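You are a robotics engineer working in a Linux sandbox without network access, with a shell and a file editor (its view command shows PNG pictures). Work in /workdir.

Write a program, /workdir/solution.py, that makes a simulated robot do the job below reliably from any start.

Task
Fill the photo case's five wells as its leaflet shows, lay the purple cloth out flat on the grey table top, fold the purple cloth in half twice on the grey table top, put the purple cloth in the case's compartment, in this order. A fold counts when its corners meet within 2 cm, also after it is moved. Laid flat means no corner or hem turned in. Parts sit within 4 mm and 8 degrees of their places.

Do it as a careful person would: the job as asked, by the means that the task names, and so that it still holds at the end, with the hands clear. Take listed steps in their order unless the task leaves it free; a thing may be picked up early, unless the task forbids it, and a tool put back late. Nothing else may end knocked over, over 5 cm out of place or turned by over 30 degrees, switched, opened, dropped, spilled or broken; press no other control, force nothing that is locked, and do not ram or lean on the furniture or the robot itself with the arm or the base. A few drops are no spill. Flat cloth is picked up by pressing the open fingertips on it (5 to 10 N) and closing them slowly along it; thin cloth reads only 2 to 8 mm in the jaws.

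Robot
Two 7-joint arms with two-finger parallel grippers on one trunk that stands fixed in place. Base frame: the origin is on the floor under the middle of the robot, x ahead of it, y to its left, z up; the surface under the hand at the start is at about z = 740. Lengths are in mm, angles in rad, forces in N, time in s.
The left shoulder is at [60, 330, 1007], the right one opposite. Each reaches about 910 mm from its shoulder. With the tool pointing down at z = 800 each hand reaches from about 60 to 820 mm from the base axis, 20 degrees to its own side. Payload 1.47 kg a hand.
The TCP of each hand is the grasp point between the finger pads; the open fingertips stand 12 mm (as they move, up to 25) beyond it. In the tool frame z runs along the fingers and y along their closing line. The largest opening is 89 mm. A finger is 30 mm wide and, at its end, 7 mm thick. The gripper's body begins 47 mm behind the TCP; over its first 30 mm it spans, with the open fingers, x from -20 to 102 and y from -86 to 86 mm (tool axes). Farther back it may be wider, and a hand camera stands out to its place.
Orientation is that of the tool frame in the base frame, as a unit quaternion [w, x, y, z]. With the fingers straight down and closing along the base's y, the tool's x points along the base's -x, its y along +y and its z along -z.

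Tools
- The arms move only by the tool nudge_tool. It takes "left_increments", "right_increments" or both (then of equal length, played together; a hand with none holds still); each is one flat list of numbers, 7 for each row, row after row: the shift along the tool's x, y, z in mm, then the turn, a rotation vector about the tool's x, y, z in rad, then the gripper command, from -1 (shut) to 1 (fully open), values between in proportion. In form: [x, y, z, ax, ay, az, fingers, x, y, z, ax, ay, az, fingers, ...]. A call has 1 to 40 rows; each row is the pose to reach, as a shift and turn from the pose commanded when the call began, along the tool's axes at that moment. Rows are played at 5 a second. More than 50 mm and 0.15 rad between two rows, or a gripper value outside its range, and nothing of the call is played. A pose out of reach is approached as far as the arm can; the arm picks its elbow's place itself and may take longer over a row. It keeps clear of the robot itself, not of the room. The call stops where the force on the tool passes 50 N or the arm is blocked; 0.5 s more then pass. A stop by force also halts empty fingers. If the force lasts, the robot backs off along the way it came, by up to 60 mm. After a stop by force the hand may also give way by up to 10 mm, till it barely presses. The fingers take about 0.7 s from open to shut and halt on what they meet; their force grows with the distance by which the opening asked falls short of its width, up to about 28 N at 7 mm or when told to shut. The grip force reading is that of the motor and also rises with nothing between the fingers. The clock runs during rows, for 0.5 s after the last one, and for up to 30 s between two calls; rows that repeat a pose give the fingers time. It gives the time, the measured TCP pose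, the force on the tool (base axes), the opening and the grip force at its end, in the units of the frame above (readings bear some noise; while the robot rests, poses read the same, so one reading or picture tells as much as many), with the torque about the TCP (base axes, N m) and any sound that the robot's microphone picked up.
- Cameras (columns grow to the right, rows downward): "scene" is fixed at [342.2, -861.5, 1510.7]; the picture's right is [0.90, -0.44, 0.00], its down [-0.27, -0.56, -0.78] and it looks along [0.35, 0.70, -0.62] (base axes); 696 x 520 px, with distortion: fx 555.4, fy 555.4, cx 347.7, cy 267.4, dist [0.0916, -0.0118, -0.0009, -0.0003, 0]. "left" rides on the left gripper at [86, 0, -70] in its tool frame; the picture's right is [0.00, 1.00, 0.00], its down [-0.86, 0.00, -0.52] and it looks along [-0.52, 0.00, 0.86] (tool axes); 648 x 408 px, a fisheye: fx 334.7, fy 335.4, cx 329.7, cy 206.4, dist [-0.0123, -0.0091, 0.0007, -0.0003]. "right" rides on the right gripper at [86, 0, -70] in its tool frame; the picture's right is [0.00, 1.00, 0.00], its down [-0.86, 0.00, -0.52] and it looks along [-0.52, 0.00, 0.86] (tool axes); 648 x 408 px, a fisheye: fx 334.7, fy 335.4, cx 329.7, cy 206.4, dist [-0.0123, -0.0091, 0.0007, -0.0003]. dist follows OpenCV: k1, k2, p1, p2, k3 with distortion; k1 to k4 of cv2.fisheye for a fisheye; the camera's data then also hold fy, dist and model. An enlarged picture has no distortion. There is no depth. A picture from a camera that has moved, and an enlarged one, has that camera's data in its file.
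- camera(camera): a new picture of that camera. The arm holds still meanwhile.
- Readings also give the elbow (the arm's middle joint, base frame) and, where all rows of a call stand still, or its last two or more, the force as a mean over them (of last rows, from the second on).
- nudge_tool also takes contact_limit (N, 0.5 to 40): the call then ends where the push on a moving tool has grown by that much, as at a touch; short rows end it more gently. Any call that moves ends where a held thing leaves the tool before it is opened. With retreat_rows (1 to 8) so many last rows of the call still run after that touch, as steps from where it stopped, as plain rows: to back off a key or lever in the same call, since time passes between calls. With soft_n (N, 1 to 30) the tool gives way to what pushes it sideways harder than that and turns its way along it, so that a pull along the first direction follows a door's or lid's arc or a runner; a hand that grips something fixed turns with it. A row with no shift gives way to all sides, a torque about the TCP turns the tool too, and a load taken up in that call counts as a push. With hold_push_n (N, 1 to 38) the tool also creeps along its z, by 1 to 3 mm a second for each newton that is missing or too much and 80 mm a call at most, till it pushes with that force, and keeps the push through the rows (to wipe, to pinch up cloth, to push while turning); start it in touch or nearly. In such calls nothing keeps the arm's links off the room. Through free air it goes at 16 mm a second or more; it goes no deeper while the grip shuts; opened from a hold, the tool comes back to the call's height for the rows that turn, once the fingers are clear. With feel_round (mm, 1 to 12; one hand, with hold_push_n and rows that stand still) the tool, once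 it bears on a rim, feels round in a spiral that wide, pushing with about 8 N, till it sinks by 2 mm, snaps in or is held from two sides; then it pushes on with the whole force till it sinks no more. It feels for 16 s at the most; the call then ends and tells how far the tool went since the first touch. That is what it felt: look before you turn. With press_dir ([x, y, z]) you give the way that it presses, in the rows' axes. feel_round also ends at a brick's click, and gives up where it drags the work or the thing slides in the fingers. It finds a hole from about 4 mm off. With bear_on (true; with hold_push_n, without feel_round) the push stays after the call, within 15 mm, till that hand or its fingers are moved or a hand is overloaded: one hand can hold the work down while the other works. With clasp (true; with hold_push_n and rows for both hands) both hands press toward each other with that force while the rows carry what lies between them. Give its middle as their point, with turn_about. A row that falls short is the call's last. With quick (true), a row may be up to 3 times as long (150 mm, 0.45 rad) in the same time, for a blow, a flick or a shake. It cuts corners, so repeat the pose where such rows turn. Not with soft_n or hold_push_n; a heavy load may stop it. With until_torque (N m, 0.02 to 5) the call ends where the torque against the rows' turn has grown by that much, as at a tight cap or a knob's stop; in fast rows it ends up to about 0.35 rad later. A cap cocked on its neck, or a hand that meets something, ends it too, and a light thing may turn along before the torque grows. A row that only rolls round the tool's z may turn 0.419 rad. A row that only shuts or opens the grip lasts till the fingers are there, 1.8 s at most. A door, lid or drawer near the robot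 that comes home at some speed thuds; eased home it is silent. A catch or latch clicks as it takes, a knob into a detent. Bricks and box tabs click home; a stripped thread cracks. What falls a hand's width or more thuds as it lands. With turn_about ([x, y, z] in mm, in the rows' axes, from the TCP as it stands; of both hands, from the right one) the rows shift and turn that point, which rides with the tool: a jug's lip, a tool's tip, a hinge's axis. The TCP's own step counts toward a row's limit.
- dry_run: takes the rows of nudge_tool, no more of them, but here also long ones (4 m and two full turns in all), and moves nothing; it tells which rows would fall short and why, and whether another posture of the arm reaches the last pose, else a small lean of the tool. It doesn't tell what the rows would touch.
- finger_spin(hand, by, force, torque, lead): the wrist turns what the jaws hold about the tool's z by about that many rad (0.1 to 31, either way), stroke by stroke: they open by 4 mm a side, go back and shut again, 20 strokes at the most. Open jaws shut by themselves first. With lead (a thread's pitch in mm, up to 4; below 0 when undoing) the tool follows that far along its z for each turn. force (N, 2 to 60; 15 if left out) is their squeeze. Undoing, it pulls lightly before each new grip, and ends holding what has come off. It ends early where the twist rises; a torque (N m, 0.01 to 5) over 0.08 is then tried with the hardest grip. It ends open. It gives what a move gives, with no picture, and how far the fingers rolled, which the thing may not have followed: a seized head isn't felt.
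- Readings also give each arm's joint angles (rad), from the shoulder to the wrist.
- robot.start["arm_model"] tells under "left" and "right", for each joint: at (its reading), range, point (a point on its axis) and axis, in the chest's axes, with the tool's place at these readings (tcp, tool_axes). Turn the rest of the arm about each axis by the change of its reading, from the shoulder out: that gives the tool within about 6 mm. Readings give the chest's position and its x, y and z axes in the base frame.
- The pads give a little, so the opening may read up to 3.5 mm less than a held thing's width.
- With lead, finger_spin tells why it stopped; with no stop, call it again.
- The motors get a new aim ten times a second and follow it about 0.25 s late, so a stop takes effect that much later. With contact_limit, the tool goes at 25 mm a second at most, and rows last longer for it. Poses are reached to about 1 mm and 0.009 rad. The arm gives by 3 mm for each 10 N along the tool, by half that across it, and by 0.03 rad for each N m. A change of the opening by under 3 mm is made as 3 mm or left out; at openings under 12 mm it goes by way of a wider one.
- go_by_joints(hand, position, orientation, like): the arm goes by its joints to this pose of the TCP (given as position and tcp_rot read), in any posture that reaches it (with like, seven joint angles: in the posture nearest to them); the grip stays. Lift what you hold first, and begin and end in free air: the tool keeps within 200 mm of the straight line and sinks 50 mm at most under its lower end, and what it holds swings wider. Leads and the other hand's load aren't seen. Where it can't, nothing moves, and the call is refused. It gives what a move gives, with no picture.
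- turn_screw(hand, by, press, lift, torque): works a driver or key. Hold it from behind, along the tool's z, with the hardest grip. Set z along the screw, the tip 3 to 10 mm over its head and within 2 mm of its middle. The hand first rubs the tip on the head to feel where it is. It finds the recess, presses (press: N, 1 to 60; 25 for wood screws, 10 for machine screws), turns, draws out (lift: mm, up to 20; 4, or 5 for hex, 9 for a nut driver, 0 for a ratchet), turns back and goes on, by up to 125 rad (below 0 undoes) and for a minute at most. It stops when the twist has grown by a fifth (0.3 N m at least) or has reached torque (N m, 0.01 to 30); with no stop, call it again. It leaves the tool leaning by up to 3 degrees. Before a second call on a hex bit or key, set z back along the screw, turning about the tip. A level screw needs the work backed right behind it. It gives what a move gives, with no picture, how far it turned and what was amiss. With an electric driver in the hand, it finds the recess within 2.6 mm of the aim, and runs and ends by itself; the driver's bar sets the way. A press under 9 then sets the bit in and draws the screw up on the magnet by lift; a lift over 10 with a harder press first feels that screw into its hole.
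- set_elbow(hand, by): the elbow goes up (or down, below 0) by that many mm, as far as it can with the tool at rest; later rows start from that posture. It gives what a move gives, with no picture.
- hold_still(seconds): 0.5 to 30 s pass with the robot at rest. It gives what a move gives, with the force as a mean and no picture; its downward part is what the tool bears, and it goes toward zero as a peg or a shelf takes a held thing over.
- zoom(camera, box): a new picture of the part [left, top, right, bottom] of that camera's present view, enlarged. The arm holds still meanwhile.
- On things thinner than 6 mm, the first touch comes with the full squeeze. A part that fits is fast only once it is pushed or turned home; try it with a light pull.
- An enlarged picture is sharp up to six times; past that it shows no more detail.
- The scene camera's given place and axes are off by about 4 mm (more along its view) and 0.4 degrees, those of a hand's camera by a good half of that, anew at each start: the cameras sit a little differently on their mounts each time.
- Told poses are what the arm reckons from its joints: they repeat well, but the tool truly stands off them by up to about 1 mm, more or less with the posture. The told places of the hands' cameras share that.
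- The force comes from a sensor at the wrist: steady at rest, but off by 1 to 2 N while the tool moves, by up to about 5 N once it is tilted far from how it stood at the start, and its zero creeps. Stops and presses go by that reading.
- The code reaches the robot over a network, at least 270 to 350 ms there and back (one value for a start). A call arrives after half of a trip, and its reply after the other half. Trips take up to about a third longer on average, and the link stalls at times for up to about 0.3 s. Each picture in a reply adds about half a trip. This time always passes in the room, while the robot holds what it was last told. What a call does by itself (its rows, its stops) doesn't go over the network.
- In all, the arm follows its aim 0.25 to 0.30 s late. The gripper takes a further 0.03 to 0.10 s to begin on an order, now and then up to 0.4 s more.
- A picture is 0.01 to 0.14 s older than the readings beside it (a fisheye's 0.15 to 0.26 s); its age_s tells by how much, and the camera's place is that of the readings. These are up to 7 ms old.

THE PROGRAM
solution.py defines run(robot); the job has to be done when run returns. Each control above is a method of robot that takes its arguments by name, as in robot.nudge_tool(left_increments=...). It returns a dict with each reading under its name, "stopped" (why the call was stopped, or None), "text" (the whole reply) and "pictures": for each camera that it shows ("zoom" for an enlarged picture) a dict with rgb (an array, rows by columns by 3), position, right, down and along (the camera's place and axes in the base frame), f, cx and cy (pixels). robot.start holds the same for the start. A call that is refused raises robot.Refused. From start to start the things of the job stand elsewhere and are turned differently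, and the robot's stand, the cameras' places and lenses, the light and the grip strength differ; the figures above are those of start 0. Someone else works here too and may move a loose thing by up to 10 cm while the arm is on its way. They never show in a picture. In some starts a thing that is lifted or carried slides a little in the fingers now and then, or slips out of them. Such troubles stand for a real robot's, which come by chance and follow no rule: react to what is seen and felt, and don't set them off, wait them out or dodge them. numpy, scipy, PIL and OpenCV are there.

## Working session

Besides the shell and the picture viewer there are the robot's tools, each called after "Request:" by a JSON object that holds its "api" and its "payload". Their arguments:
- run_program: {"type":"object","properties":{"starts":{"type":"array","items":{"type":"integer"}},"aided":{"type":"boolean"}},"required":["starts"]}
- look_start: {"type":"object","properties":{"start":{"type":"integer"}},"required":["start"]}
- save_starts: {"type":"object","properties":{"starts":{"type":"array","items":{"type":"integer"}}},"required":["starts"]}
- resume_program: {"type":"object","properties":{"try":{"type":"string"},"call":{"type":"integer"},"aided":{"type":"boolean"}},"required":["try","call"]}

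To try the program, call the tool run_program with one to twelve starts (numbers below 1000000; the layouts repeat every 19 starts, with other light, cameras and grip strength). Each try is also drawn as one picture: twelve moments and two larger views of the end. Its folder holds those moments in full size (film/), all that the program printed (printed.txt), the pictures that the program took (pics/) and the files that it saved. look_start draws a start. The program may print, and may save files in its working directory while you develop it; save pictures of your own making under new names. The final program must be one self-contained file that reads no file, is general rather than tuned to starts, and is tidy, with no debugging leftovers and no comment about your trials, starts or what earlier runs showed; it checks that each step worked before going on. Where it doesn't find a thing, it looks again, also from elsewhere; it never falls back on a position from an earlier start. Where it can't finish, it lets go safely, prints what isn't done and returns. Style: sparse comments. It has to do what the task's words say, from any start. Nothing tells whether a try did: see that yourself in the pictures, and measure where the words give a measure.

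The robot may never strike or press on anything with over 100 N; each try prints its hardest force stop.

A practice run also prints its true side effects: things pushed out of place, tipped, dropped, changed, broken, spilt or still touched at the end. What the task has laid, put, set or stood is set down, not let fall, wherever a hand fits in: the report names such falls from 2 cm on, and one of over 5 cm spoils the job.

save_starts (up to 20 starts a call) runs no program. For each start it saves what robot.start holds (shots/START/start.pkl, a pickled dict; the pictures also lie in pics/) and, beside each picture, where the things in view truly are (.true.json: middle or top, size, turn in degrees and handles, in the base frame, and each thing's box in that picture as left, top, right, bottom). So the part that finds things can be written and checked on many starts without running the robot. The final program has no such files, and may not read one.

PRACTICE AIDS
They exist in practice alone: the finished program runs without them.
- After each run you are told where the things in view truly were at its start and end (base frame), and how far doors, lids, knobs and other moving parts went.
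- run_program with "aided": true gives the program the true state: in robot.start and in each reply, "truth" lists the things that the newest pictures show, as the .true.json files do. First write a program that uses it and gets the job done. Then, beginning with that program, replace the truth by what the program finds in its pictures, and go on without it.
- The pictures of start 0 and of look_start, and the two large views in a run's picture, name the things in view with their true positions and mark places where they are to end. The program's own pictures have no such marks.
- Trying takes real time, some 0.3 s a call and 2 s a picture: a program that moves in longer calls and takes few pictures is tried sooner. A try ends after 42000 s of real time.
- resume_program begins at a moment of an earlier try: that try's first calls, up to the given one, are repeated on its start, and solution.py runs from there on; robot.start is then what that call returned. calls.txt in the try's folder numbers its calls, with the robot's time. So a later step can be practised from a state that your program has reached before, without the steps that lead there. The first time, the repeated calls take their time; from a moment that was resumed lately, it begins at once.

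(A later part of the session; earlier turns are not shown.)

```bash
cd /workdir && wc -l src/* && cat src/cloth.py
```

```text
     1 src/ORDER
   257 src/base.py
   533 src/cloth.py
   185 src/clothplan.py
   141 src/clothsee.py
   110 src/main.py
   245 src/motion.py
   263 src/parts.py
   165 src/partsee.py
   144 src/room.py
   216 src/roomsee.py
  2260 total


# ---------------------------------------------------------------- handling the cloth

PINCH_FORCE = 8.0
THICK_RIDGE = 3.0
SLANT = 40
SURVEY_PITCH = 26
STROKED_DIAGONAL = 498.0
LOOP_PULL = 18.0
LOOP_STAGES = [(0, 0, 56, 8), (60, 0, 30, 8), (32, LOOP_PULL, 22, 12)]


def holds_cloth(hand):
    return 0.6 < hand.width < 22


def above(route, height, opening=None):
    return {hand: [(poses[0][0] + height * UP, poses[0][1], opening)] for hand, poses in route.items()}


def anywhere(centres, _):
    return excess(np.linalg.norm(centres - [480, 150], axis=-1), 150)


class Folder:
    def __init__(self, robot, room):
        self.robot, self.room, self.planner = robot, room, Planner(robot, room)
        self.chance = np.random.default_rng(0)
        self.ahead = 0.0
        self.last_held, self.curls, self.two_layers = [], [], 0.0
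        self.doubled = self.low_nose = self.rumpled = False

    # ---- looking

    def survey(self, z=TABLE_Z + 2, yaw=180, lean=0):
        robot, room = self.robot, self.room
        for _ in range(5):
            hand, aim = robot.left if room.cloth[1] > 0 else robot.right, at(room.cloth, TABLE_Z)
            robot.rearrange({hand: (*hand.vantage(aim, 500, yaw, lean - SURVEY_PITCH, SURVEY_PITCH), MAX_OPENING)})
            wide = robot.look(hand)
            heap = find_heap([wide], room.table)
            if heap is None:
                room.survey()
                continue
            room.cloth = (heap.min(0) + heap.max(0)) / 2
            if norm(room.cloth - aim[:2]) < 80:
                radius = np.abs(at(heap - room.cloth, 0) @ wide.axes[:, :2]).max() + 35
                shape = Silhouette(robot.zoom(hand, at(room.cloth, TABLE_Z), radius), room.cloth, z)
                if shape.share < 0.03:
                    continue
                say("survey", shape.centre, shape.share * 100, [(t.corner.round().tolist(), round(t.flaw, 1)) for t in shape.tips], [round(length_of(e)) for e in shape.edges])
                Spy.me.cloth()
                room.check_case(wide)
                return shape
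        raise GiveUp("the cloth was not found")

    def calibrate(self, shape):
        """Learn how the left camera sits, from a second picture of the flat cloth with the hand turned round."""
        hand, first = self.robot.left, shape.view
        other = self.survey(yaw=20)
        slides = turn([0, 1, 0], -SURVEY_PITCH)[:, :2]
        shift = slides @ np.linalg.lstsq(((first.tool[1] - other.view.tool[1]) @ slides)[:2], other.centre - shape.centre, rcond=None)[0]
        say("  left mount", shift)
        if norm(shift) < 9:
            hand.mount[:3] += shift
            other.view.remount(hand.mount)
        return Silhouette(other.view, other.centre, other.z)

    # ---- moving

    def approach(self, goals, shape):
        """Bring the hands over the cloth; with a shape, True only if it still lies so."""
        robot, first = self.robot, next(iter(goals))
        for hand in goals:
            robot.untangle(hand)
        return robot.rearrange(goals) and (shape is None or shape.matches(robot.look(first), first.pos))

    def touch(self, grasp, route, shape, hands=None):
        """Set the fingertips, or only those of some hands, on the cloth at the route's start."""
        if self.approach({hand: path[0] for hand, path in above(route, HOVER, grasp.opening).items()}, shape):
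            if self.lower({hand: route[hand] for hand in hands or route}):
                return True
            self.release(grasp.hands, grasp.opening)
        return False

    def lower(self, route):
        self.robot.follow(above(route, -2), speed=25, settle=0, contact_limit=5)
        return all(hand.pos[2] < poses[0][0][2] + 18 for hand, poses in route.items())

    def gather(self, hands, opening):
        """Press the open fingertips on the cloth and close them along it."""
        for _ in range(3):
            openings = [opening] * 3 + [*np.arange(opening - 8, 14, -8), 0, 0]
            if self.robot.play({hand: [(hand.pos, hand.rot, width) for width in openings] for hand in hands}, hold_push_n=PINCH_FORCE):
                return
            opening = min(hand.width for hand in hands)

    def pinch(self, grasp, route, shape=None):
        """Pinch the cloth up and try the hold."""
        if self.touch(grasp, route, shape):
            self.gather(route, grasp.opening)
            say("  pinched", [hand.width for hand in route])
            Spy.me.cloth()
            if all(map(holds_cloth, route)) and self.robot.follow(above(route, 18), speed=90) and all(map(holds_cloth, route)):
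                say("  lifted", [hand.width for hand in route])
                self.two_layers = min(2.5, *(hand.width for hand in route))
                return True
            self.unpinch(route, grasp.opening)
        return False

    def clamp(self, hand, tip, opening):
        """Shut the fingers without pressing, their tips staying at that height."""
        self.robot.play({hand: [(tip - tip_length(max(width, 16)) * hand.rot[:, 2], hand.rot, width)
                                for width in [*np.arange(opening - 12, 18, -12), 16, 0, 0]]})

    def pinch_doubled(self, grasp, route, shape):
        """Raise the crease and draw it outward: both layers then rise in a loop between the open fingers at the other edge."""
        robot, (edge, crease), (tip, _, _) = self.robot, grasp.hands, grasp.start[0]
        if not self.touch(grasp, route, shape, [crease]):
            return False
        self.gather([crease], grasp.opening)
        say("  crease", crease.width)
        if holds_cloth(crease):
            outward, fingers, start = unit(at(grasp.start[1][0] - tip, 0)), edge.rot[:, 2], crease.pos
            tip = route[edge][0][0] + tip_length(grasp.opening) * fingers
            for lift, pull, opening, height in LOOP_STAGES:
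                robot.follow({crease: [(start + lift * UP + pull * outward, None, None)],
                              edge: [(tip + height * UP + pull * outward - tip_length(opening) * fingers, None, opening)]}, speed=60, settle=0)
                say("  LOOP", lift and robot.zoom(edge, tip + 26 * UP + pull * outward, 75) and Spy.me.n)
            self.clamp(edge, tip + height * UP + pull * outward, opening)
            say("  pinched", [hand.width for hand in route], robot.zoom(edge, tip + 26 * UP + pull * outward, 75) and Spy.me.n)
            if all(map(holds_cloth, route)) and edge.width > self.two_layers + 0.2:
                return True
            self.release([edge], 40)
        self.unpinch({crease: route[crease]}, grasp.opening, True)
        self.rumpled = True
        return False

    def unpinch(self, route, opening, smooth=False):
        self.robot.follow(above(route, 3), speed=25, settle=0, contact_limit=5)
        if smooth:
            self.robot.play({hand: [(hand.pos, hand.rot, width) for width in opening * ramp(np.arange(10), 3, 8)] for hand in route},
                            hold_push_n=PINCH_FORCE)
        self.release(list(route), opening)

    def scoop(self, grasp, route, shape):
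        """Slip the lower of the slanted fingers under the raised crease and shut the upper one on it."""
        robot = self.robot

        def poses(lead, back=0):
            return {hand: [(position + (grasp.opening - 4) / 2 * upper_side(rot) + at(lead * heading(grasp.ahead), 0) - back * rot[:, 2],
                            rot, grasp.opening)] for hand, ((position, rot, _), *_) in route.items()}

        if self.approach({hand: path[0] for hand, path in poses(16, HOVER).items()}, shape):
            robot.follow(poses(16, -4), speed=25, settle=0, contact_limit=2)
            say("  scoop height", [hand.pos[2] - path[0][0][2] for hand, path in poses(16).items()])
            if all(hand.pos[2] < path[0][0][2] + 8 for hand, path in poses(16).items()):
                robot.follow({hand: [(at(path[0][0], hand.pos[2]), None, None)] for hand, path in poses(0).items()}, speed=25, settle=0)
                robot.grip(route, 16, rows=4, settle=0)
                robot.grip(route, 0, settle=2)
                say("  scooped", [hand.width for hand in route])
                if all(map(holds_cloth, route)):
                    return True
            self.release(grasp.hands, grasp.opening)
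        return False

    def nip(self, grasp, route, shape):
        """Pin the cloth with one finger just behind its crease, and turn the crease up with the other."""
        (hand, ((position, rot, _), *_)), = route.items()
        outward = at(heading(grasp.ahead), 0) / 2
        if self.touch(grasp, {hand: [(position + (grasp.opening - 4) * outward, rot, None)]}, shape):
            self.robot.play({hand: [(hand.pos - (grasp.opening - max(width, 4)) * outward, hand.rot, width)
                                    for width in [grasp.opening] * 4 + [*np.arange(grasp.opening - 6, 14, -6), 0, 0]]}, hold_push_n=4)
            say("  nipped", hand.width, self.robot.zoom(hand, hand.fingertips(), 60) and Spy.me.n)
            Spy.me.cloth()
            if holds_cloth(hand) and hand.width > self.two_layers + 0.2:
                return True
            self.release([hand], grasp.opening)
        return False

    def release(self, hands, opening):
        robot = self.robot
        robot.grip(hands, opening, rows=2, settle=0)
        robot.follow({hand: [(hand.pos - 25 * hand.rot[:, 2] + height * UP, None, None) for height in (0, HOVER - 25)]
                      for hand in hands}, speed=120, settle=0)
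        for hand in hands:
            self.shed(hand)

    def shed(self, hand):
        """If the cloth clings to an open finger, rub it off on the table."""
        robot = self.robot
        for force in (6, 9, 12):
            if not clings(robot.look(hand, bare=True), hand):
                return
            say("  snag", hand.side)
            robot.move(hand, rot=tool_axes(hand.yaw()), opening=14)
            robot.move(hand, at(hand.pos, TABLE_Z + 20), speed=25, contact_limit=4)
            robot.grip([hand], 75, rows=6, hold_push_n=force)
            robot.move(hand, hand.pos + 90 * UP, speed=120)

    def carry(self, route, first, last):
        arrived = self.robot.follow({hand: poses[first:last] for hand, poses in route.items()}, speed=150)
        say("  w", [hand.width for hand in route])
        Spy.me.cloth()
        return all(holds_cloth(hand) and (arrived or norm(hand.pos - poses[last - 1][0]) < 25) for hand, poses in route.items())

    def lay(self, route, first, opening):
        """Follow the route to its end on the table and let go."""
        if all(map(holds_cloth, route)) and self.carry(route, first, -1):
            self.robot.follow({hand: poses[-1:] for hand, poses in route.items()}, speed=25, contact_limit=6)
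            self.last_held = [(hand.fingertips()[:2], hand.width > THICK_RIDGE) for hand in route]
            self.release(list(route), opening)
        else:
            self.put_down()

    def way_down(self, hands, sheet, lure=anywhere):
        """A route that lays the cloth which those hands hold now, or None."""
        tips = [hand.fingertips() for hand in hands]
        line = bearing(tips[0] - tips[1]) if len(hands) == 2 else hands[0].yaw()
        grasps = []
        for ahead in [self.ahead] if len(hands) == 2 else line + np.arange(0, 360, 90):
            flips = [90 * round(wrap(hand.yaw() - ahead) / 90) for hand in hands]
            grasps.append((0, Grasp(ahead, 30, hands, [(tip, ahead) for tip in tips], flips)))

        def frames(grasp, end, goal):
            return sheet.carry(grasp, grasp.middle, grasp.ahead, end, goal, sheet.span - 8) + sheet.lay(grasp, end, goal)

        way = self.planner.best_way(grasps, sheet, lure, frames, holding=True)
        if way:
            self.room.cloth = way[1] - sheet.hang / 2 * heading(way[2])
        return way and way[3]

    def put_down(self):
        """Lay the cloth on the table with one hand, if any still holds it."""
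        robot = self.robot
        hand, idle = sorted(robot.hands, key=holds_cloth, reverse=True)
        robot.grip([idle] if holds_cloth(hand) else robot.hands, 50)
        lift = [(at(hand.pos, max(hand.pos[2], TABLE_Z + 200)), None, None)]
        robot.follow({hand: 2 * lift, idle: [(at(idle.pos, max(idle.pos[2], TABLE_Z + 200)), None, None), idle.rest()]})
        if holds_cloth(hand):
            route = self.way_down([hand], Sheet(0, 380, 0, 12))
            if route and self.carry(route, 0, -1):
                robot.follow({hand: route[hand][-1:]}, speed=25, contact_limit=6)
            elif holds_cloth(hand):
                robot.move(hand, at(hand.pos, TABLE_Z + 45), speed=25, contact_limit=4)
            self.last_held = []
            self.release([hand], 44)

    # ---- laying it flat

    def corner_spot(self, tip, side, inset):
        """Where to pinch a tip across the edge before it (0) or after it (1), and the direction to close in."""
        along = tip.sides[side]
        inward = left_of(along) * (1 if side else -1)
        reach = 30 if tip.notch else np.clip(8 + (inset + 25) / np.tan(np.radians(tip.angle + 0.1)), 20, 60)
        return tip.corner + reach * along + inset * inward, bearing(-inward)

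    def hems(self, shape, inset):
        """Pairs of pinches (place, closing direction) that may hold one hem, each with a doubt that is near 0 for a whole, plain one."""
        frills = np.maximum(shape.bends(6), 0)
        for pair in permutations(shape.tips, 2):
            first, second = pair
            length = norm(first.corner - second.corner)
            again = [thick for tip in pair for xy, thick in self.last_held if norm(tip.xy - xy) < 60]
            doubt = 0.3 * len(again) + 0.8 * sum(again) + 1.5 * (len(again) > 1)
            shortness = (CLOTH_SIDE - 10 - length) / (55 - 30 * ramp(shape.share, 0.7, 0.85))
            spots = [self.corner_spot(first, 1, inset), self.corner_spot(second, 0, inset)]
            yield (doubt + max((length - CLOTH_SIDE - 8) / 10, shortness, 0) + 0.35 * (first.flaw + second.flaw)
                   + min(shape.bulge(*pair) / 12, 5) + 1.8 * sum(shape.roughness(xy) for xy, _ in spots)), spots
            if shape.share < 0.3 and not (first.notch or second.notch):
                # In a heap the folds make smooth outlines, and a gathered hem a frilly one.
                arc = shape.between(*pair)
                yield (doubt + 3.5 - frills[arc].mean() / 6 + abs(2 * len(arc) - 0.58 * CLOTH_SIDE) / 70 + (first.angle + second.angle) / 100
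                       + shape.bulge(*pair) / 80), [(tip.inside, facing([first.xy, second.xy])) for tip in pair]

    def spread(self, shape, whim, over, inset):
        """Take the two tips likeliest to be the ends of a hem, pull them taut and draw the cloth over the table, if `over` on its other face."""
< truncated lines 292-300 >
...e.centre[0] - self.room.table.half[0]
        sheet = Sheet(CLOTH_SIDE - 42, 328 - inset, 90, 18, SLANT if over else -SLANT, brink)

        def lure(centres, goal):
            return anywhere(centres, goal) + 1.5 * (goal != 0)

        def frames(grasp, end, goal):
            middle, span = grasp.middle + (60 if over else -60) * heading(grasp.ahead), grasp.span - 6
            return [grasp.start, grasp.frame(middle, grasp.ahead, 140, span),
                    *sheet.carry(grasp, middle, grasp.ahead, end, goal, span), *sheet.lay(grasp, end, goal)]

        way = self.planner.best_way(sorted(grasps, key=lambda item: item[0])[:120], sheet, lure, frames)
        if way is None:
            return False
        say("  neat", "OVER" if over else "same" if inset < 30 else "deep", way[2], [c for c, g in grasps if g is way[0]], min(c for c, g in grasps))
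        grasp, end, self.ahead, route = way
        if not self.pinch(grasp, route):
            return True
        self.room.cloth = end - sheet.hang / 2 * heading(self.ahead)
        if self.carry(route, 1, -4) and grasp not in sure:
            apart = at(heading(self.ahead + 90), 0) * (470 - grasp.span) / 2
            robot.follow({hand: [(hand.pos + side * apart, None, None)] for hand, side in zip(grasp.hands, grasp.sides)},
                         speed=20, settle=0, contact_limit=3)
            span = norm(robot.left.fingertips() - robot.right.fingertips()) - 4
            say("  span", span, [hand.width for hand in route])
            Spy.me.cloth()
            if all(map(holds_cloth, route)):
                better = self.way_down(grasp.hands, Sheet(span, sheet.hang - 65 * ramp(span - sheet.span, 40, 130), 90, 18, sheet.slant, brink), lure)
                if better or span < sheet.span:
                    self.lay(better, 0, 50) if better else self.put_down()
                    return True
        self.lay(route, -4, 50)
        return True

    def draw_out(self, shape):
        """Take the cloth anywhere with one hand and lay it where there is room."""
        spots = lattice(shape.centre - 200, shape.centre + 200, 20).reshape(-1, 2)
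        for xy in self.chance.permutation(spots[shape.depth(spots) > 25]):
            ahead = self.chance.uniform(0, 360)
            for grasp in self.planner.grasps(ahead, 44, [(xy, ahead)]):
                steered = self.planner.steer(grasp, [grasp.start, grasp.frame(xy, ahead, 300)])
                if steered:
                    if self.pinch(grasp, steered[1]):
                        self.carry(steered[1], 1, 2)
                        self.put_down()
                    return
        raise GiveUp("the cloth cannot be reached")

    def is_flat(self, shape):
        return shape.share > 0.965 and shape.is_oblong((326, 350), (326, 350), 7, 11) and self.room.case.gap(shape.outline).min() > -3

    def flatten(self, shape, rounds=24):
        """Lay the cloth anew until it is flat. Pinches well inside a doubled edge take its top layer alone."""
        best, stale, over = 0.0, 0, False
        for _ in range(rounds):
            best, stale = (shape.share, 0) if shape.share > best + 0.04 else (best, stale + 1)
            inset = 45 if self.doubled or stale == 2 and shape.share < 0.7 else 18
            if (stale >= 4 and shape.share < 0.7 or self.doubled and shape.share < 0.35
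                    or not (self.spread(shape, stale, over, inset) or self.spread(shape, stale, not over, inset))):
                self.draw_out(shape)
                best = 0.0
            shape, self.doubled = self.survey(), False
            if self.is_flat(shape):
                return shape
            over = shape.share > 0.85 and stale % 6 == 5
        raise GiveUp("the cloth would not lie flat")

    def stroke(self, first, last, closings, opening, swing=0):
        """The easiest grasp and route by which one hand goes from one point on the cloth to another, or None."""
        ways = [(*steered, grasp) for closing in closings for grasp in self.planner.grasps(closing, opening, [(first, closing)])
                if (steered := self.planner.steer(grasp, [grasp.start, grasp.frame(last, closing + swing, self.room.ground(last) - TABLE_Z)]))]
        return min(ways, key=lambda way: way[0])[:0:-1] if ways else None

    def stretch(self, shape, ends, length, inset, force):
        """Press on the cloth near two points of its outline and slide them that far apart; False if the arms cannot."""
        along = unit(ends[1] - ends[0])
        ways = [(*steered, grasp) for closing in (bearing(along), bearing(along) + 90)
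                for grasp in self.planner.grasps(bearing(along) - 90, 20, [(ends[0] + inset * along, closing), (ends[1] - inset * along, closing)])
                if (steered := self.planner.steer(grasp, [grasp.start]))]
        if ways:
            _, route, grasp = min(ways, key=lambda way: way[0])
            if self.touch(grasp, route, shape):
                stroke = at(along, 0) * (length - length_of(ends)) / 2
                self.robot.play({hand: [(hand.pos + side * share * stroke, hand.rot, 20) for share in ramp(np.arange(10), 1, 8)]
                                 for hand, side in zip(grasp.hands, grasp.sides)}, hold_push_n=force)
                Spy.me.cloth()
                self.release(grasp.hands, 20)
        return bool(ways)

    def square_up(self, shape):
        """Where the weave is askew, stroke the cloth outward along its shorter diagonal; True if that was tried."""
        short, long = sorted((shape.edges[::2, 0], shape.edges[1::2, 0]), key=length_of)
        say("  diagonals", length_of(short), length_of(long))
        return length_of(long) - length_of(short) > 7 and self.stretch(shape, short, STROKED_DIAGONAL, 45, PINCH_FORCE)

    def smooth_strip(self, shape):
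        self.rumpled = False
        return self.stretch(shape, [shape.edge_facing(self.ahead + side).mean(0) for side in (90, -90)], CLOTH_SIDE + 6, 32, 5)

    # ---- folding

    def turning(self, centres, ahead):
        """For each free wall's inward heading: the degrees that cloth at those places must turn on its way in."""
        way = self.room.compartment().centre - centres
        course = np.degrees(np.arctan2(way[..., 1], way[..., 0]))
        return {entry: np.abs(wrap(course - ahead)) + np.abs(wrap(entry - course))
                for entry in self.room.case.yaw + np.array([90, 180, 270])}

    def lure_strip(self, centres, goal):
        left, right = (np.linalg.norm(centres - hand.shoulder[:2], axis=-1) for hand in self.robot.hands)
        turning = np.min([list(self.turning(centres, goal + side).values()) for side in (90, -90)], axis=(0, 1))
        in_line = ramp(abs(wrap(2 * goal + 56)), 70, 30)
        return 2 * in_line + excess(right - 630, 70) + excess(340 - left, 40) + excess(turning, 120)

    def lure_packet(self, centres, goal):
        right = np.linalg.norm(centres - self.robot.right.shoulder[:2], axis=-1)
        turning = np.min(list(self.turning(centres, goal).values()), axis=0)
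        return excess(turning, 30) + excess(right - 600, 200) + excess(62 - self.room.case.gap(centres + 88 * heading(goal)), 8)

    def curl_cost(self, shape, ahead):
        """Corners that curl up do least harm in the leading half, which comes to lie underneath."""
        return sum(excess(z - 12, 6) if (xy - shape.centre) @ heading(ahead) > 0 else excess(z - 5, 4) for xy, z in self.curls)

    def least_curl(self, shape):
        self.curls = shape.curls(self.survey(yaw=270, lean=32))
        say("  curls", [(xy.round().tolist(), round(z, 1)) for xy, z in self.curls], [round(self.curl_cost(shape, facing(edge)), 1) for edge in shape.edges])
        return min(self.curl_cost(shape, facing(edge)) for edge in shape.edges)

    def middles(self, shape, insets):
        """Spots on the middles of opposite long edges, the edge that trailed last coming first."""
        pairs = [sorted(pair, key=lambda edge: edge.mean(0) @ heading(self.ahead)) for pair in zip(shape.edges[:2], shape.edges[2:])]
        return [[shape.inside(edge, inset) for edge, inset in zip(pair, insets)] for pair in pairs if length_of(pair[0]) > 250]

    def abreast(self, spots, opening):
        return [grasp for ahead in bearing(spots[0] - spots[1]) + np.array([90, -90])
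                for grasp in self.planner.grasps(ahead, opening, [(xy, ahead) for xy in spots])]

    def across_strip(self, spots):
        """Grasps on the open edge and the crease; the hand at the open edge has its camera on the outside."""
        grasps = [grasp for grasp in self.abreast(spots, 48) if heading(grasp.start[0][1]) @ (spots[1] - spots[0]) > 0]
        for grasp in grasps:
            grasp.staggers, grasp.pitch_play = [(HOVER, 0), (35, 0), (8, 30), (8, 60)], 6
        return grasps

    def halve(self, shape, grasps, sheet, lure, pinch, pull=0, fit=None):
        """Lift the cloth by two middles, so that its halves hang together, and lay it down; False if the arms cannot."""
        def frames(grasp, end, goal):
            middle, span = grasp.middle + pull * unit(grasp.start[1][0][:2] - grasp.middle), sheet.span - 2
            return [grasp.start, grasp.frame(middle, grasp.ahead, sheet.top, min(grasp.span, span)),
                    *sheet.carry(grasp, middle, grasp.ahead, end, goal, span), *sheet.lay(grasp, end, goal)]

        way = self.planner.best_way([(2 * self.curl_cost(shape, grasp.ahead), grasp) for grasp in grasps], sheet, lure, frames, fit=fit)
        if way and pinch(way[0], way[3], shape):
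            _, end, self.ahead, route = way
            self.room.cloth, self.doubled, self.curls = end - sheet.hang / 2 * heading(self.ahead), True, []
            self.lay(route, 1, 32)
        return bool(way)

    def fold(self, shape):
        @cache
        def foldable(x, y, goal):
            return all(any(self.planner.steer(grasp, [grasp.start]) for grasp in self.across_strip([x, y] - np.outer([132, 12], heading(goal + error))))
                       for error in (-5, 5))

        grasps = [grasp for spots in self.middles(shape, (22, 22)) for grasp in self.abreast(spots, 46)]
        span = min([CLOTH_SIDE - 46] + [grasp.span for grasp in grasps])
        return self.halve(shape, grasps, Sheet(span, 157, 80, 12, SLANT, tug=50), self.lure_strip, self.pinch, fit=foldable)

    def fold_again(self, shape):
        grasps = [grasp for spots in self.middles(shape, (24, 20)) for grasp in self.across_strip(spots)]
        sheet = Sheet(min([150] + [grasp.span for grasp in grasps]), 150, 70, 12, SLANT, tug=100)
        return self.halve(shape, grasps, sheet, self.lure_packet, self.pinch_doubled, LOOP_PULL)

    def by_the_nose(self, shape, low):
        crease = shape.edge_facing(self.ahead)
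        inset, slant = (21, 8) if low else (10, SLANT if self.room.case.gap(crease.mean(0)) > 90 else 32)
        return self.planner.grasps(facing(crease), 40, [(shape.inside(crease, inset), facing(crease))], slant)

    def is_strip(self, shape):
        return shape.is_oblong((150, 180), (320, 358), 10, 22)

    def is_packet(self, shape):
        return shape.is_oblong((145, 184), (145, 184), 10, 22)

    # ---- putting it in the case

    def ways_in(self, grasp, centre):
        """Frames that draw the folded cloth low over a wall of the compartment, or else lift it in, with their costs."""
        room = self.room
        goal, hanging = room.compartment().centre, Sheet(0, 150, 30, 22, SLANT)
        s = np.linspace(0.1, 1, 10)
        for entry, turning in self.turning(centre, grasp.ahead).items():
            # Dragged cloth follows like a trailer with its axle behind the middle.
            first, last = centre - 45 * heading(grasp.ahead), goal - 45 * heading(entry)
            pull = norm(last - first) / 3
            curve = BPoly(np.array([first, first + pull * heading(grasp.ahead), last - pull * heading(entry), last])[:, None], [0, 1])
            course = unit(curve(s, 1))
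            track, tips = curve(s) + 45 * course, curve(s) + (41 + norm(grasp.middle - centre)) * course
            heights = np.minimum(np.interp(np.linalg.norm(tips - tips[-1], axis=1), (0, 60, 170), (22, 58, 70)), 15 + 220 * s)
            yield (excess(turning, 45) + excess(80 - room.foam().gap(track).min(), 10),
                   [grasp.frame(xy, bearing(way), height, 0, SLANT) for xy, way, height in zip(tips, course, heights)])
            yield (5 + turning / 200, [grasp.frame(centre, grasp.ahead, 200),
                                       *hanging.carry(grasp, centre, grasp.ahead, tips[-1], entry, 0), *hanging.lay(grasp, tips[-1], entry)])

    def settle_in(self, shape):
        """Press on the folded cloth in the compartment and slide it square into the middle."""
        goal = self.room.compartment()
        swing = np.mean([wrap(4 * (goal.yaw - facing(edge))) / 4 for edge in shape.edges])
        spot = shape.centre + 25 * unit(goal.centre - shape.centre)
        end = goal.centre + (turn(UP, swing) @ at(spot - shape.centre, 0))[:2]
        way = self.stroke(spot, end, goal.yaw + np.array([0, 45, 90, 135]), 60, swing)
        say("  settle", end - spot, swing, bool(way))
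        if way and self.touch(*way, None):
            hand = way[0].hands[0]
            self.robot.play({hand: [(hand.pos + share * at(end - spot, 0), turn(UP, share * swing) @ hand.rot, 60)
                                    for share in ramp(np.arange(14), 3, 12)]}, hold_push_n=6)
            self.release([hand], 60)
        return bool(way)

    def stow(self, shape):
        room = self.room
        self.robot.rearrange({})
        room.look_for_case()
        if room.compartment().gap(shape.centre) < 0:
            return self.settle_in(shape)
        ways = []
        for grasp in self.by_the_nose(shape, self.low_nose):
            for cost, frames in self.ways_in(grasp, shape.centre):
                steered = self.planner.steer(grasp, [grasp.start] + frames)
                if steered:
                    ways.append((cost + steered[0] + 0.5 * (grasp.hands[0] is self.robot.left), grasp, steered[1]))
        if not ways:
            return False
        cost, grasp, route = min(ways, key=lambda way: way[0])
        say("  stow", cost, grasp.hands[0].side, round(grasp.ahead), [p[0].round().tolist() for p in route[grasp.hands[0]][::5]], [round(angle_between(p[1][:, 2], -UP)) for p in route[grasp.hands[0]]])
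        if (self.nip if self.low_nose else self.scoop)(grasp, route, shape):
            room.cloth = room.compartment().centre
            self.lay(route, 1, 32)
        else:
            self.low_nose = not self.low_nose
        return True

    def is_stowed(self, shape):
        self.robot.rearrange({})
        self.room.look_for_case()
        say("  inside", self.room.compartment().gap(shape.outline).max())
        return self.room.compartment().gap(shape.outline).max() < 3 and self.is_packet(shape)
```

```bash
cd /workdir && cat src/main.py && cat src/clothplan.py
```

```text
# ---------------------------------------------------------------- the job

STEPS = ["fill the wells", "lay the cloth flat", "fold the cloth", "fold the cloth again", "put the cloth in the compartment"]
CLOTH_TRIES = 4


class Job:
    def __init__(self, api):
        self.robot = Robot(api)
        self.room = Room(self.robot)
        self.packer, self.folder = Packer(self.robot, self.room), Folder(self.robot, self.room)
        self.done = 0

    def uncover_wells(self):
        robot, room = self.robot, self.room
        for yaw in (-70, -110, -70, -200, -290):
            robot.follow({robot.left: [robot.left.rest()]})
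            if room.measure_wells(yaw):
                return
            if room.heap.gap(room.foam().outline()).min() < 0:
                self.folder.draw_out(self.folder.survey())
            robot.rearrange({})
            room.survey()
        raise GiveUp("the wells were not found")

    def lay_flat(self, shape):
        folder = self.folder
        if not folder.is_flat(shape):
            shape = folder.flatten(shape)
        for bearable in (2.3, 2.3, 4, 8, np.inf):
            if not self.robot.left.mount.any():
                shape = folder.calibrate(shape)
            if folder.square_up(shape):
                shape = folder.survey()
            if folder.is_flat(shape) and folder.least_curl(shape) < bearable:
                break
            shape = folder.flatten(shape)
        return shape

    def fold_and_stow(self, shape):
        """Go on from the flat cloth for as long as each step is seen to have worked, or to have changed nothing."""
        folder = self.folder
        looks = {2: folder.is_flat, 3: folder.is_strip, 4: folder.is_packet, 5: folder.is_stowed}
        steps = {2: folder.fold, 3: folder.fold_again, 4: folder.stow}
        self.done = 2
        for _ in range(8):
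            say("PHASE", STEPS[self.done])
            if not steps[self.done](shape):
                break
            height = TABLE_Z + 4.5 * self.done - 4
            shape = folder.survey(height)
            if folder.rumpled and folder.smooth_strip(shape):
                shape = folder.survey(height - 4.5)
            if looks[self.done + 1](shape):
                self.done += 1
            elif not looks[self.done](shape):
                break
            if self.done == len(STEPS):
                return shape
        self.done = 1
        return shape

    def work(self):
        robot, packer, folder = self.robot, self.packer, self.folder
        self.room.survey()
        self.uncover_wells()
        packer.fill(KINDS)
        self.done = 1
        say("PHASE", STEPS[self.done])
        packer.make_room()
        shape = self.fold_and_stow(self.lay_flat(folder.survey()))
        for _ in range(CLOTH_TRIES - 1):
            if self.done < len(STEPS):
                say("PHASE again")
                shape = self.fold_and_stow(self.lay_flat(shape))
        if self.done < len(STEPS):
            raise GiveUp("the cloth would not fold neatly")
        say("PHASE check")
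        robot.rearrange({})
        packer.fill(packer.unseated(KINDS))

    def withdraw(self):
        """Set down whatever is still held and take the hands clear."""
        robot = self.robot
        if any(map(holds_cloth, robot.hands)):
            self.folder.put_down()
        for hand in robot.hands:
            if hand.width > hand.opening + 3:
                robot.move(hand, at(hand.pos, TABLE_Z + 25), speed=25, contact_limit=3)
                robot.grip([hand], hand.width + 14, rows=3)
                robot.move(hand, hand.pos + 100 * UP, speed=120)
        robot.rearrange({})


def run(robot):
    robot = Spy(robot)  # dev
    job = Job(robot)
    try:
        job.work()
        print("Done: the wells are filled and the cloth lies folded in the compartment.")
    except (GiveUp, robot.Refused) as trouble:
        print(f"Stopped: {trouble}. Not done: {', '.join(STEPS[job.done:] or STEPS[:1])}.")
        say("STOPPED", trouble)
    except Exception:  # dev
        say(__import__("traceback").format_exc())
    with suppress(GiveUp, robot.Refused):
        job.withdraw()
    say("END", job.done, Spy.me.state["t"])


# ---------------------------------------------------------------- planning the cloth's ways

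LEANS = np.array([(0, 90), *product((10, 20, 32, 45, 58), range(0, 360, 30))])
LEAN_AXES = np.array([turn(at(heading(way), 0), angle) @ tool_axes(0) for angle, way in LEANS])
BOTH_TIPS_LEVEL = (LEANS[:, 1] % 180 == 90) & (LEANS[:, 0] < 40)
HOVER = 70.0


def excess(value, scale):
    return (np.maximum(value, 0) / scale) ** 2


def pitch_of(rot, yaw):
    """The hand's lean within the plane of what it pinches; a change of it wrings the cloth."""
    return np.degrees(np.arcsin(rot[..., :2, 2] @ heading(yaw)))


class Grasp:
    """One pinch, or two side by side, by which the cloth is drawn along the heading `ahead`."""

    def __init__(self, ahead, opening, hands, spots, flips, slant=0):
        self.ahead, self.opening, self.hands, self.flips = ahead, opening, hands, flips
        self.start = [(tip, closing + flip, slant * np.sign(flip)) for (tip, closing), flip in zip(spots, flips)]
        tips = np.array([tip[:2] for tip, _ in spots])
        self.middle, self.span = tips.mean(0), norm(tips[0] - tips[-1])
        self.sides = tuple(np.sign((tips - self.middle) @ heading(ahead + 90)))
        self.staggers, self.pitch_play = [], 20.0

    def frame(self, middle, ahead, height, span=0, slant=0):
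        """Each hand's fingertip point, yaw and roll; with a slant the wrist leads and the fingertips trail."""
        return [(at(middle + side * span / 2 * heading(ahead + 90), TABLE_Z + height), ahead + flip, slant * np.sign(flip))
                for side, flip in zip(self.sides, self.flips)]


class Sheet:
    """Cloth that hangs by `hang` from pinches `span` apart and is laid by drawing it over the table, or up over its `brink`."""

    def __init__(self, span, hang, run_up, end_height, slant=0, brink=None, tug=0):
        self.span, self.hang, self.run_up, self.end_height, self.slant, self.brink = span, hang, run_up, end_height, slant, brink
        self.tug, self.run, self.top, self.width = tug, hang + run_up + tug, hang + 18, max(span + 42, 170)

    def scraped(self, goal):
        return self.brink is not None and goal == 0

    def carry(self, grasp, middle, ahead, end, goal, span):
        swing, last = wrap(goal - ahead), np.array([self.brink + 70, end[1]]) if self.scraped(goal) else end - self.run * heading(goal)
        steps = np.linspace(0, 1, int(abs(swing) / 25) + 2)[1:]
        return [grasp.frame(middle + s * (last - middle), ahead + s * swing, self.top, span) for s in steps]

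    def lay(self, grasp, end, goal):
        """The table's edge, or else a shallow glide, sweeps the lower hem backward instead of tucking it under."""
        if self.scraped(goal):
            first = [(end[0] - self.brink + 32, height, 4, 0) for height in (self.top, self.hang - 110)]
        else:
            first = [(self.run - 8, self.hang + 8, 4, 0), (self.hang - 15 + self.tug, self.hang - 18, 4, 0.3)]
        return [grasp.frame(end - back * heading(goal), goal, height, self.span - slack, share * self.slant)
                for back, height, slack, share in (*first, (36 + 0.3 * self.tug, 36, 1, 1), (0, self.end_height, 0, 1))]


class Planner:
    def __init__(self, robot, room):
        self.robot, self.room = robot, room
        self.resting = {hand: Posture(hand, hand.rest()[0], tool_axes(180)).balls for hand in robot.hands}

    def grasps(self, ahead, opening, spots, slant=0):
        """Every way to give the spots (place, closing direction) to the hands."""
        spots = [(at(xy, self.room.ground(xy) + (7.5 if slant else 0)), closing) for xy, closing in spots]
        if max(self.room.table.gap(tip) for tip, _ in spots) > -8:
            return []
        return [Grasp(ahead, opening, hands, spots, flips, slant) for hands in permutations(self.robot.hands, len(spots))
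                for flips in product((90, -90), repeat=len(spots))]

    def leans(self, hand, tip, yaw, roll, opening, before, pitch, play):
        """The cheapest postures that put the fingertips there and follow on from the one before, near that pitch if one is given."""
        rots = turn(UP, yaw) @ turn([1, 0, 0], roll) @ LEAN_AXES
        positions = tip + 14 * np.abs(rots[:, 2:, 0]) * UP - tip_length(opening) * rots[..., 2]
        stack = Posture(hand, positions, rots)
        good, costs = stack.ease > 0, excess(LEANS[:, 0], 65) + excess(0.15 - stack.ease, 0.4)
        if tip[2] < TABLE_Z + 30:
            good &= hand.reaches(positions + HOVER * UP, rots) & (BOTH_TIPS_LEVEL | bool(before and roll))
            costs += LEANS[:, 0] / 40
        if pitch is not None:
            costs += ((pitch_of(rots, yaw) - pitch) / play) ** 2
        if before:
            good &= np.abs(stack.roll - before.roll) < 2.2
            costs += 2 * (1 - rots[..., 2] @ before.rot[:, 2])
        for k in sorted(np.flatnonzero(good), key=costs.__getitem__)[:24]:
            widths = (opening,) if before or roll else (opening, opening / 2, 0)
            if all(self.room.clearance(hand, positions[k] + 6 * UP, rots[k], width) > 4 for width in widths):
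                yield costs[k], Posture(hand, positions[k], rots[k])

    def crossed(self, grasp, frame):
        first, second = (tip[:2] for tip, *_ in frame)
        return unit(first - second) @ left_of(unit(first + second)) * np.sign(grasp.hands[0].shoulder[1]) < -0.6

    def apart(self, grasp, pair, starting):
        """Whether the arms stay clear of each other in those postures and, near the table, on the way up from them."""
        if len(pair) == 1:
            return all(ball_gap(pair[0][1].balls, balls) > 30 for hand, balls in self.resting.items() if hand not in grasp.hands)
        for rises in [(0, 0), (HOVER, HOVER)][:1 + (pair[0][1].position[2] < TABLE_Z + 60)] + grasp.staggers * starting:
            arms = [Posture(hand, posture.position + rise * UP, posture.rot).balls for hand, (_, posture), rise in zip(grasp.hands, pair, rises)]
            if ball_gap(*arms) < 4:
                return False
        return True

    def steer(self, grasp, frames, holding=False, pitches=None):
        """The cost of passing the frames and each hand's poses on the way, or None."""
        total, route = 0.0, {hand: [] for hand in grasp.hands}
        postures = [Posture(hand, hand.pos, hand.rot) if holding else None for hand in grasp.hands]
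        kept = pitches or [pitch_of(hand.rot, hand.yaw()) if holding else None for hand in grasp.hands]
        for frame in frames:
            if len(frame) == 2 and self.crossed(grasp, frame):
                return None
            for breadth in (1, 16):
                choices = [list(islice(self.leans(hand, *aim, 10 if aim[2] else 30 if before else grasp.opening, before, pitch, grasp.pitch_play), breadth))
                           for hand, aim, before, pitch in zip(grasp.hands, frame, postures, kept)]
                ranked = sorted(product(*choices), key=lambda pair: sum(cost for cost, _ in pair))
                best = next((pair for pair in ranked if self.apart(grasp, pair, frame is grasp.start)), None)
                if best:
                    break
            else:
                return None
            total, postures = total + sum(cost for cost, _ in best), [posture for _, posture in best]
            for hand, posture in zip(grasp.hands, postures):
                route[hand].append((posture.position, posture.rot, None))
        needed = [[pitch_of(pose[1], aim[1]) for pose, aim in zip(poses, aims)] for poses, aims in zip(route.values(), zip(*frames))]
        if kept[0] is None and np.ptp(needed, axis=1).max() > 3:
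            return self.steer(grasp, frames, pitches=[max(values, key=abs) * 0.9 for values in needed])
        return total, route

    def sites(self, sheet, grasp, lure):
        """For each heading, the best places for the pinches to end: (cost, middle, heading)."""
        room, found = self.room, []
        grid = lattice((230, -250), (860, 480), 5)[:, ::3].reshape(-1, 2)
        for goal in range(0, 360, 15):
            ahead, across = heading(goal), heading(goal + 90)
            if sum(side * across @ unit(hand.shoulder[:2]) for hand, side in zip(grasp.hands, grasp.sides)) < -0.8:
                continue
            lying, swept = (Box((16 - back) / 2 * ahead, goal, back + 16, sheet.width)
                            for back in (sheet.hang + 16, sheet.run))
            ends = grid[room.table.gap(grid[:, None] + lying.corners()).max(1) < 12]
            spare = [np.min([thing.gap(ends[:, None] + box.outline(4)).min(1) for thing in room.furniture()]
                            + [box.gap(np.vstack([room.case.corners(), room.case.centre]) - ends[:, None]).min(1)], axis=0) for box in (lying, swept)]
            costs = (excess(room.table.gap(ends[:, None] + lying.corners()).max(1) + 22, 18)
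                     + excess(32 - spare[0], 22) + excess(8 - spare[0], 4) + excess(15 - spare[1], 30)
                     + lure(ends + lying.centre, goal))
            if sheet.scraped(goal):
                starts, near = ends * [0, 1] + [sheet.brink - 32, 0], 170
                costs += excess(ends[:, 0] - sheet.brink - sheet.run, 100)
            else:
                starts, near = ends - sheet.run * ahead, 255
                costs += excess(room.table.gap(starts) + 20, 70)
            for hand, side in zip(grasp.hands, grasp.sides):
                for middles, low, high, scale in ((ends, 255, 680, 70), (starts, near, 700 - 0.3 * sheet.top, 140)):
                    distance = np.linalg.norm(middles + side * sheet.span / 2 * across - hand.shoulder[:2], axis=1)
                    costs += excess(distance - high, scale) + excess(low - distance, 40)
            for _ in range(2 if len(ends) else 0):
                best = costs.argmin()
                found.append((costs[best], ends[best], goal))
                costs[np.linalg.norm(ends - ends[best], axis=1) < 45] = np.inf
        return [site for site in found if site[0] < 40]

    def best_way(self, grasps, sheet, lure, frames, holding=False, fit=None):
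        """Of the grasps (cost, grasp) and all sites, the cheapest that the arms can do: (grasp, end, heading, route)."""
        sites, ranked = {}, []
        for cost, grasp in grasps:
            first = (0,) if holding else self.steer(grasp, [grasp.start])
            if first:
                key = frozenset(zip(grasp.hands, grasp.sides))
                if key not in sites:
                    sites[key] = self.sites(sheet, grasp, lure)
                ranked += [(cost + first[0] + price + excess(abs(wrap(goal - grasp.ahead)), 90), grasp, end, goal)
                           for price, end, goal in sites[key]]
        best, solved = (np.inf, None), 0
        for cost, grasp, end, goal in sorted(ranked, key=lambda way: way[0])[:200]:
            if cost > best[0] or solved > 14:
                break
            steered = (fit is None or fit(*end, goal)) and self.steer(grasp, frames(grasp, end, goal), holding)
            if steered:
                best, solved = min(best, (cost + steered[0], (grasp, end, goal, steered[1])), key=lambda way: way[0]), solved + 1
        if best[1]:  # dev
            say("  way", best[0], [(h.side[0], t.round().tolist()[:2], round(y)) for h, (t, y, _) in zip(best[1][0].hands, best[1][0].start)], round(best[1][0].ahead), "->", best[1][1], best[1][2], [[round(pitch_of(p[1], bearing(p[1][:, 1]) - 90)) for p in r] for r in best[1][3].values()])
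        return best[1]
```

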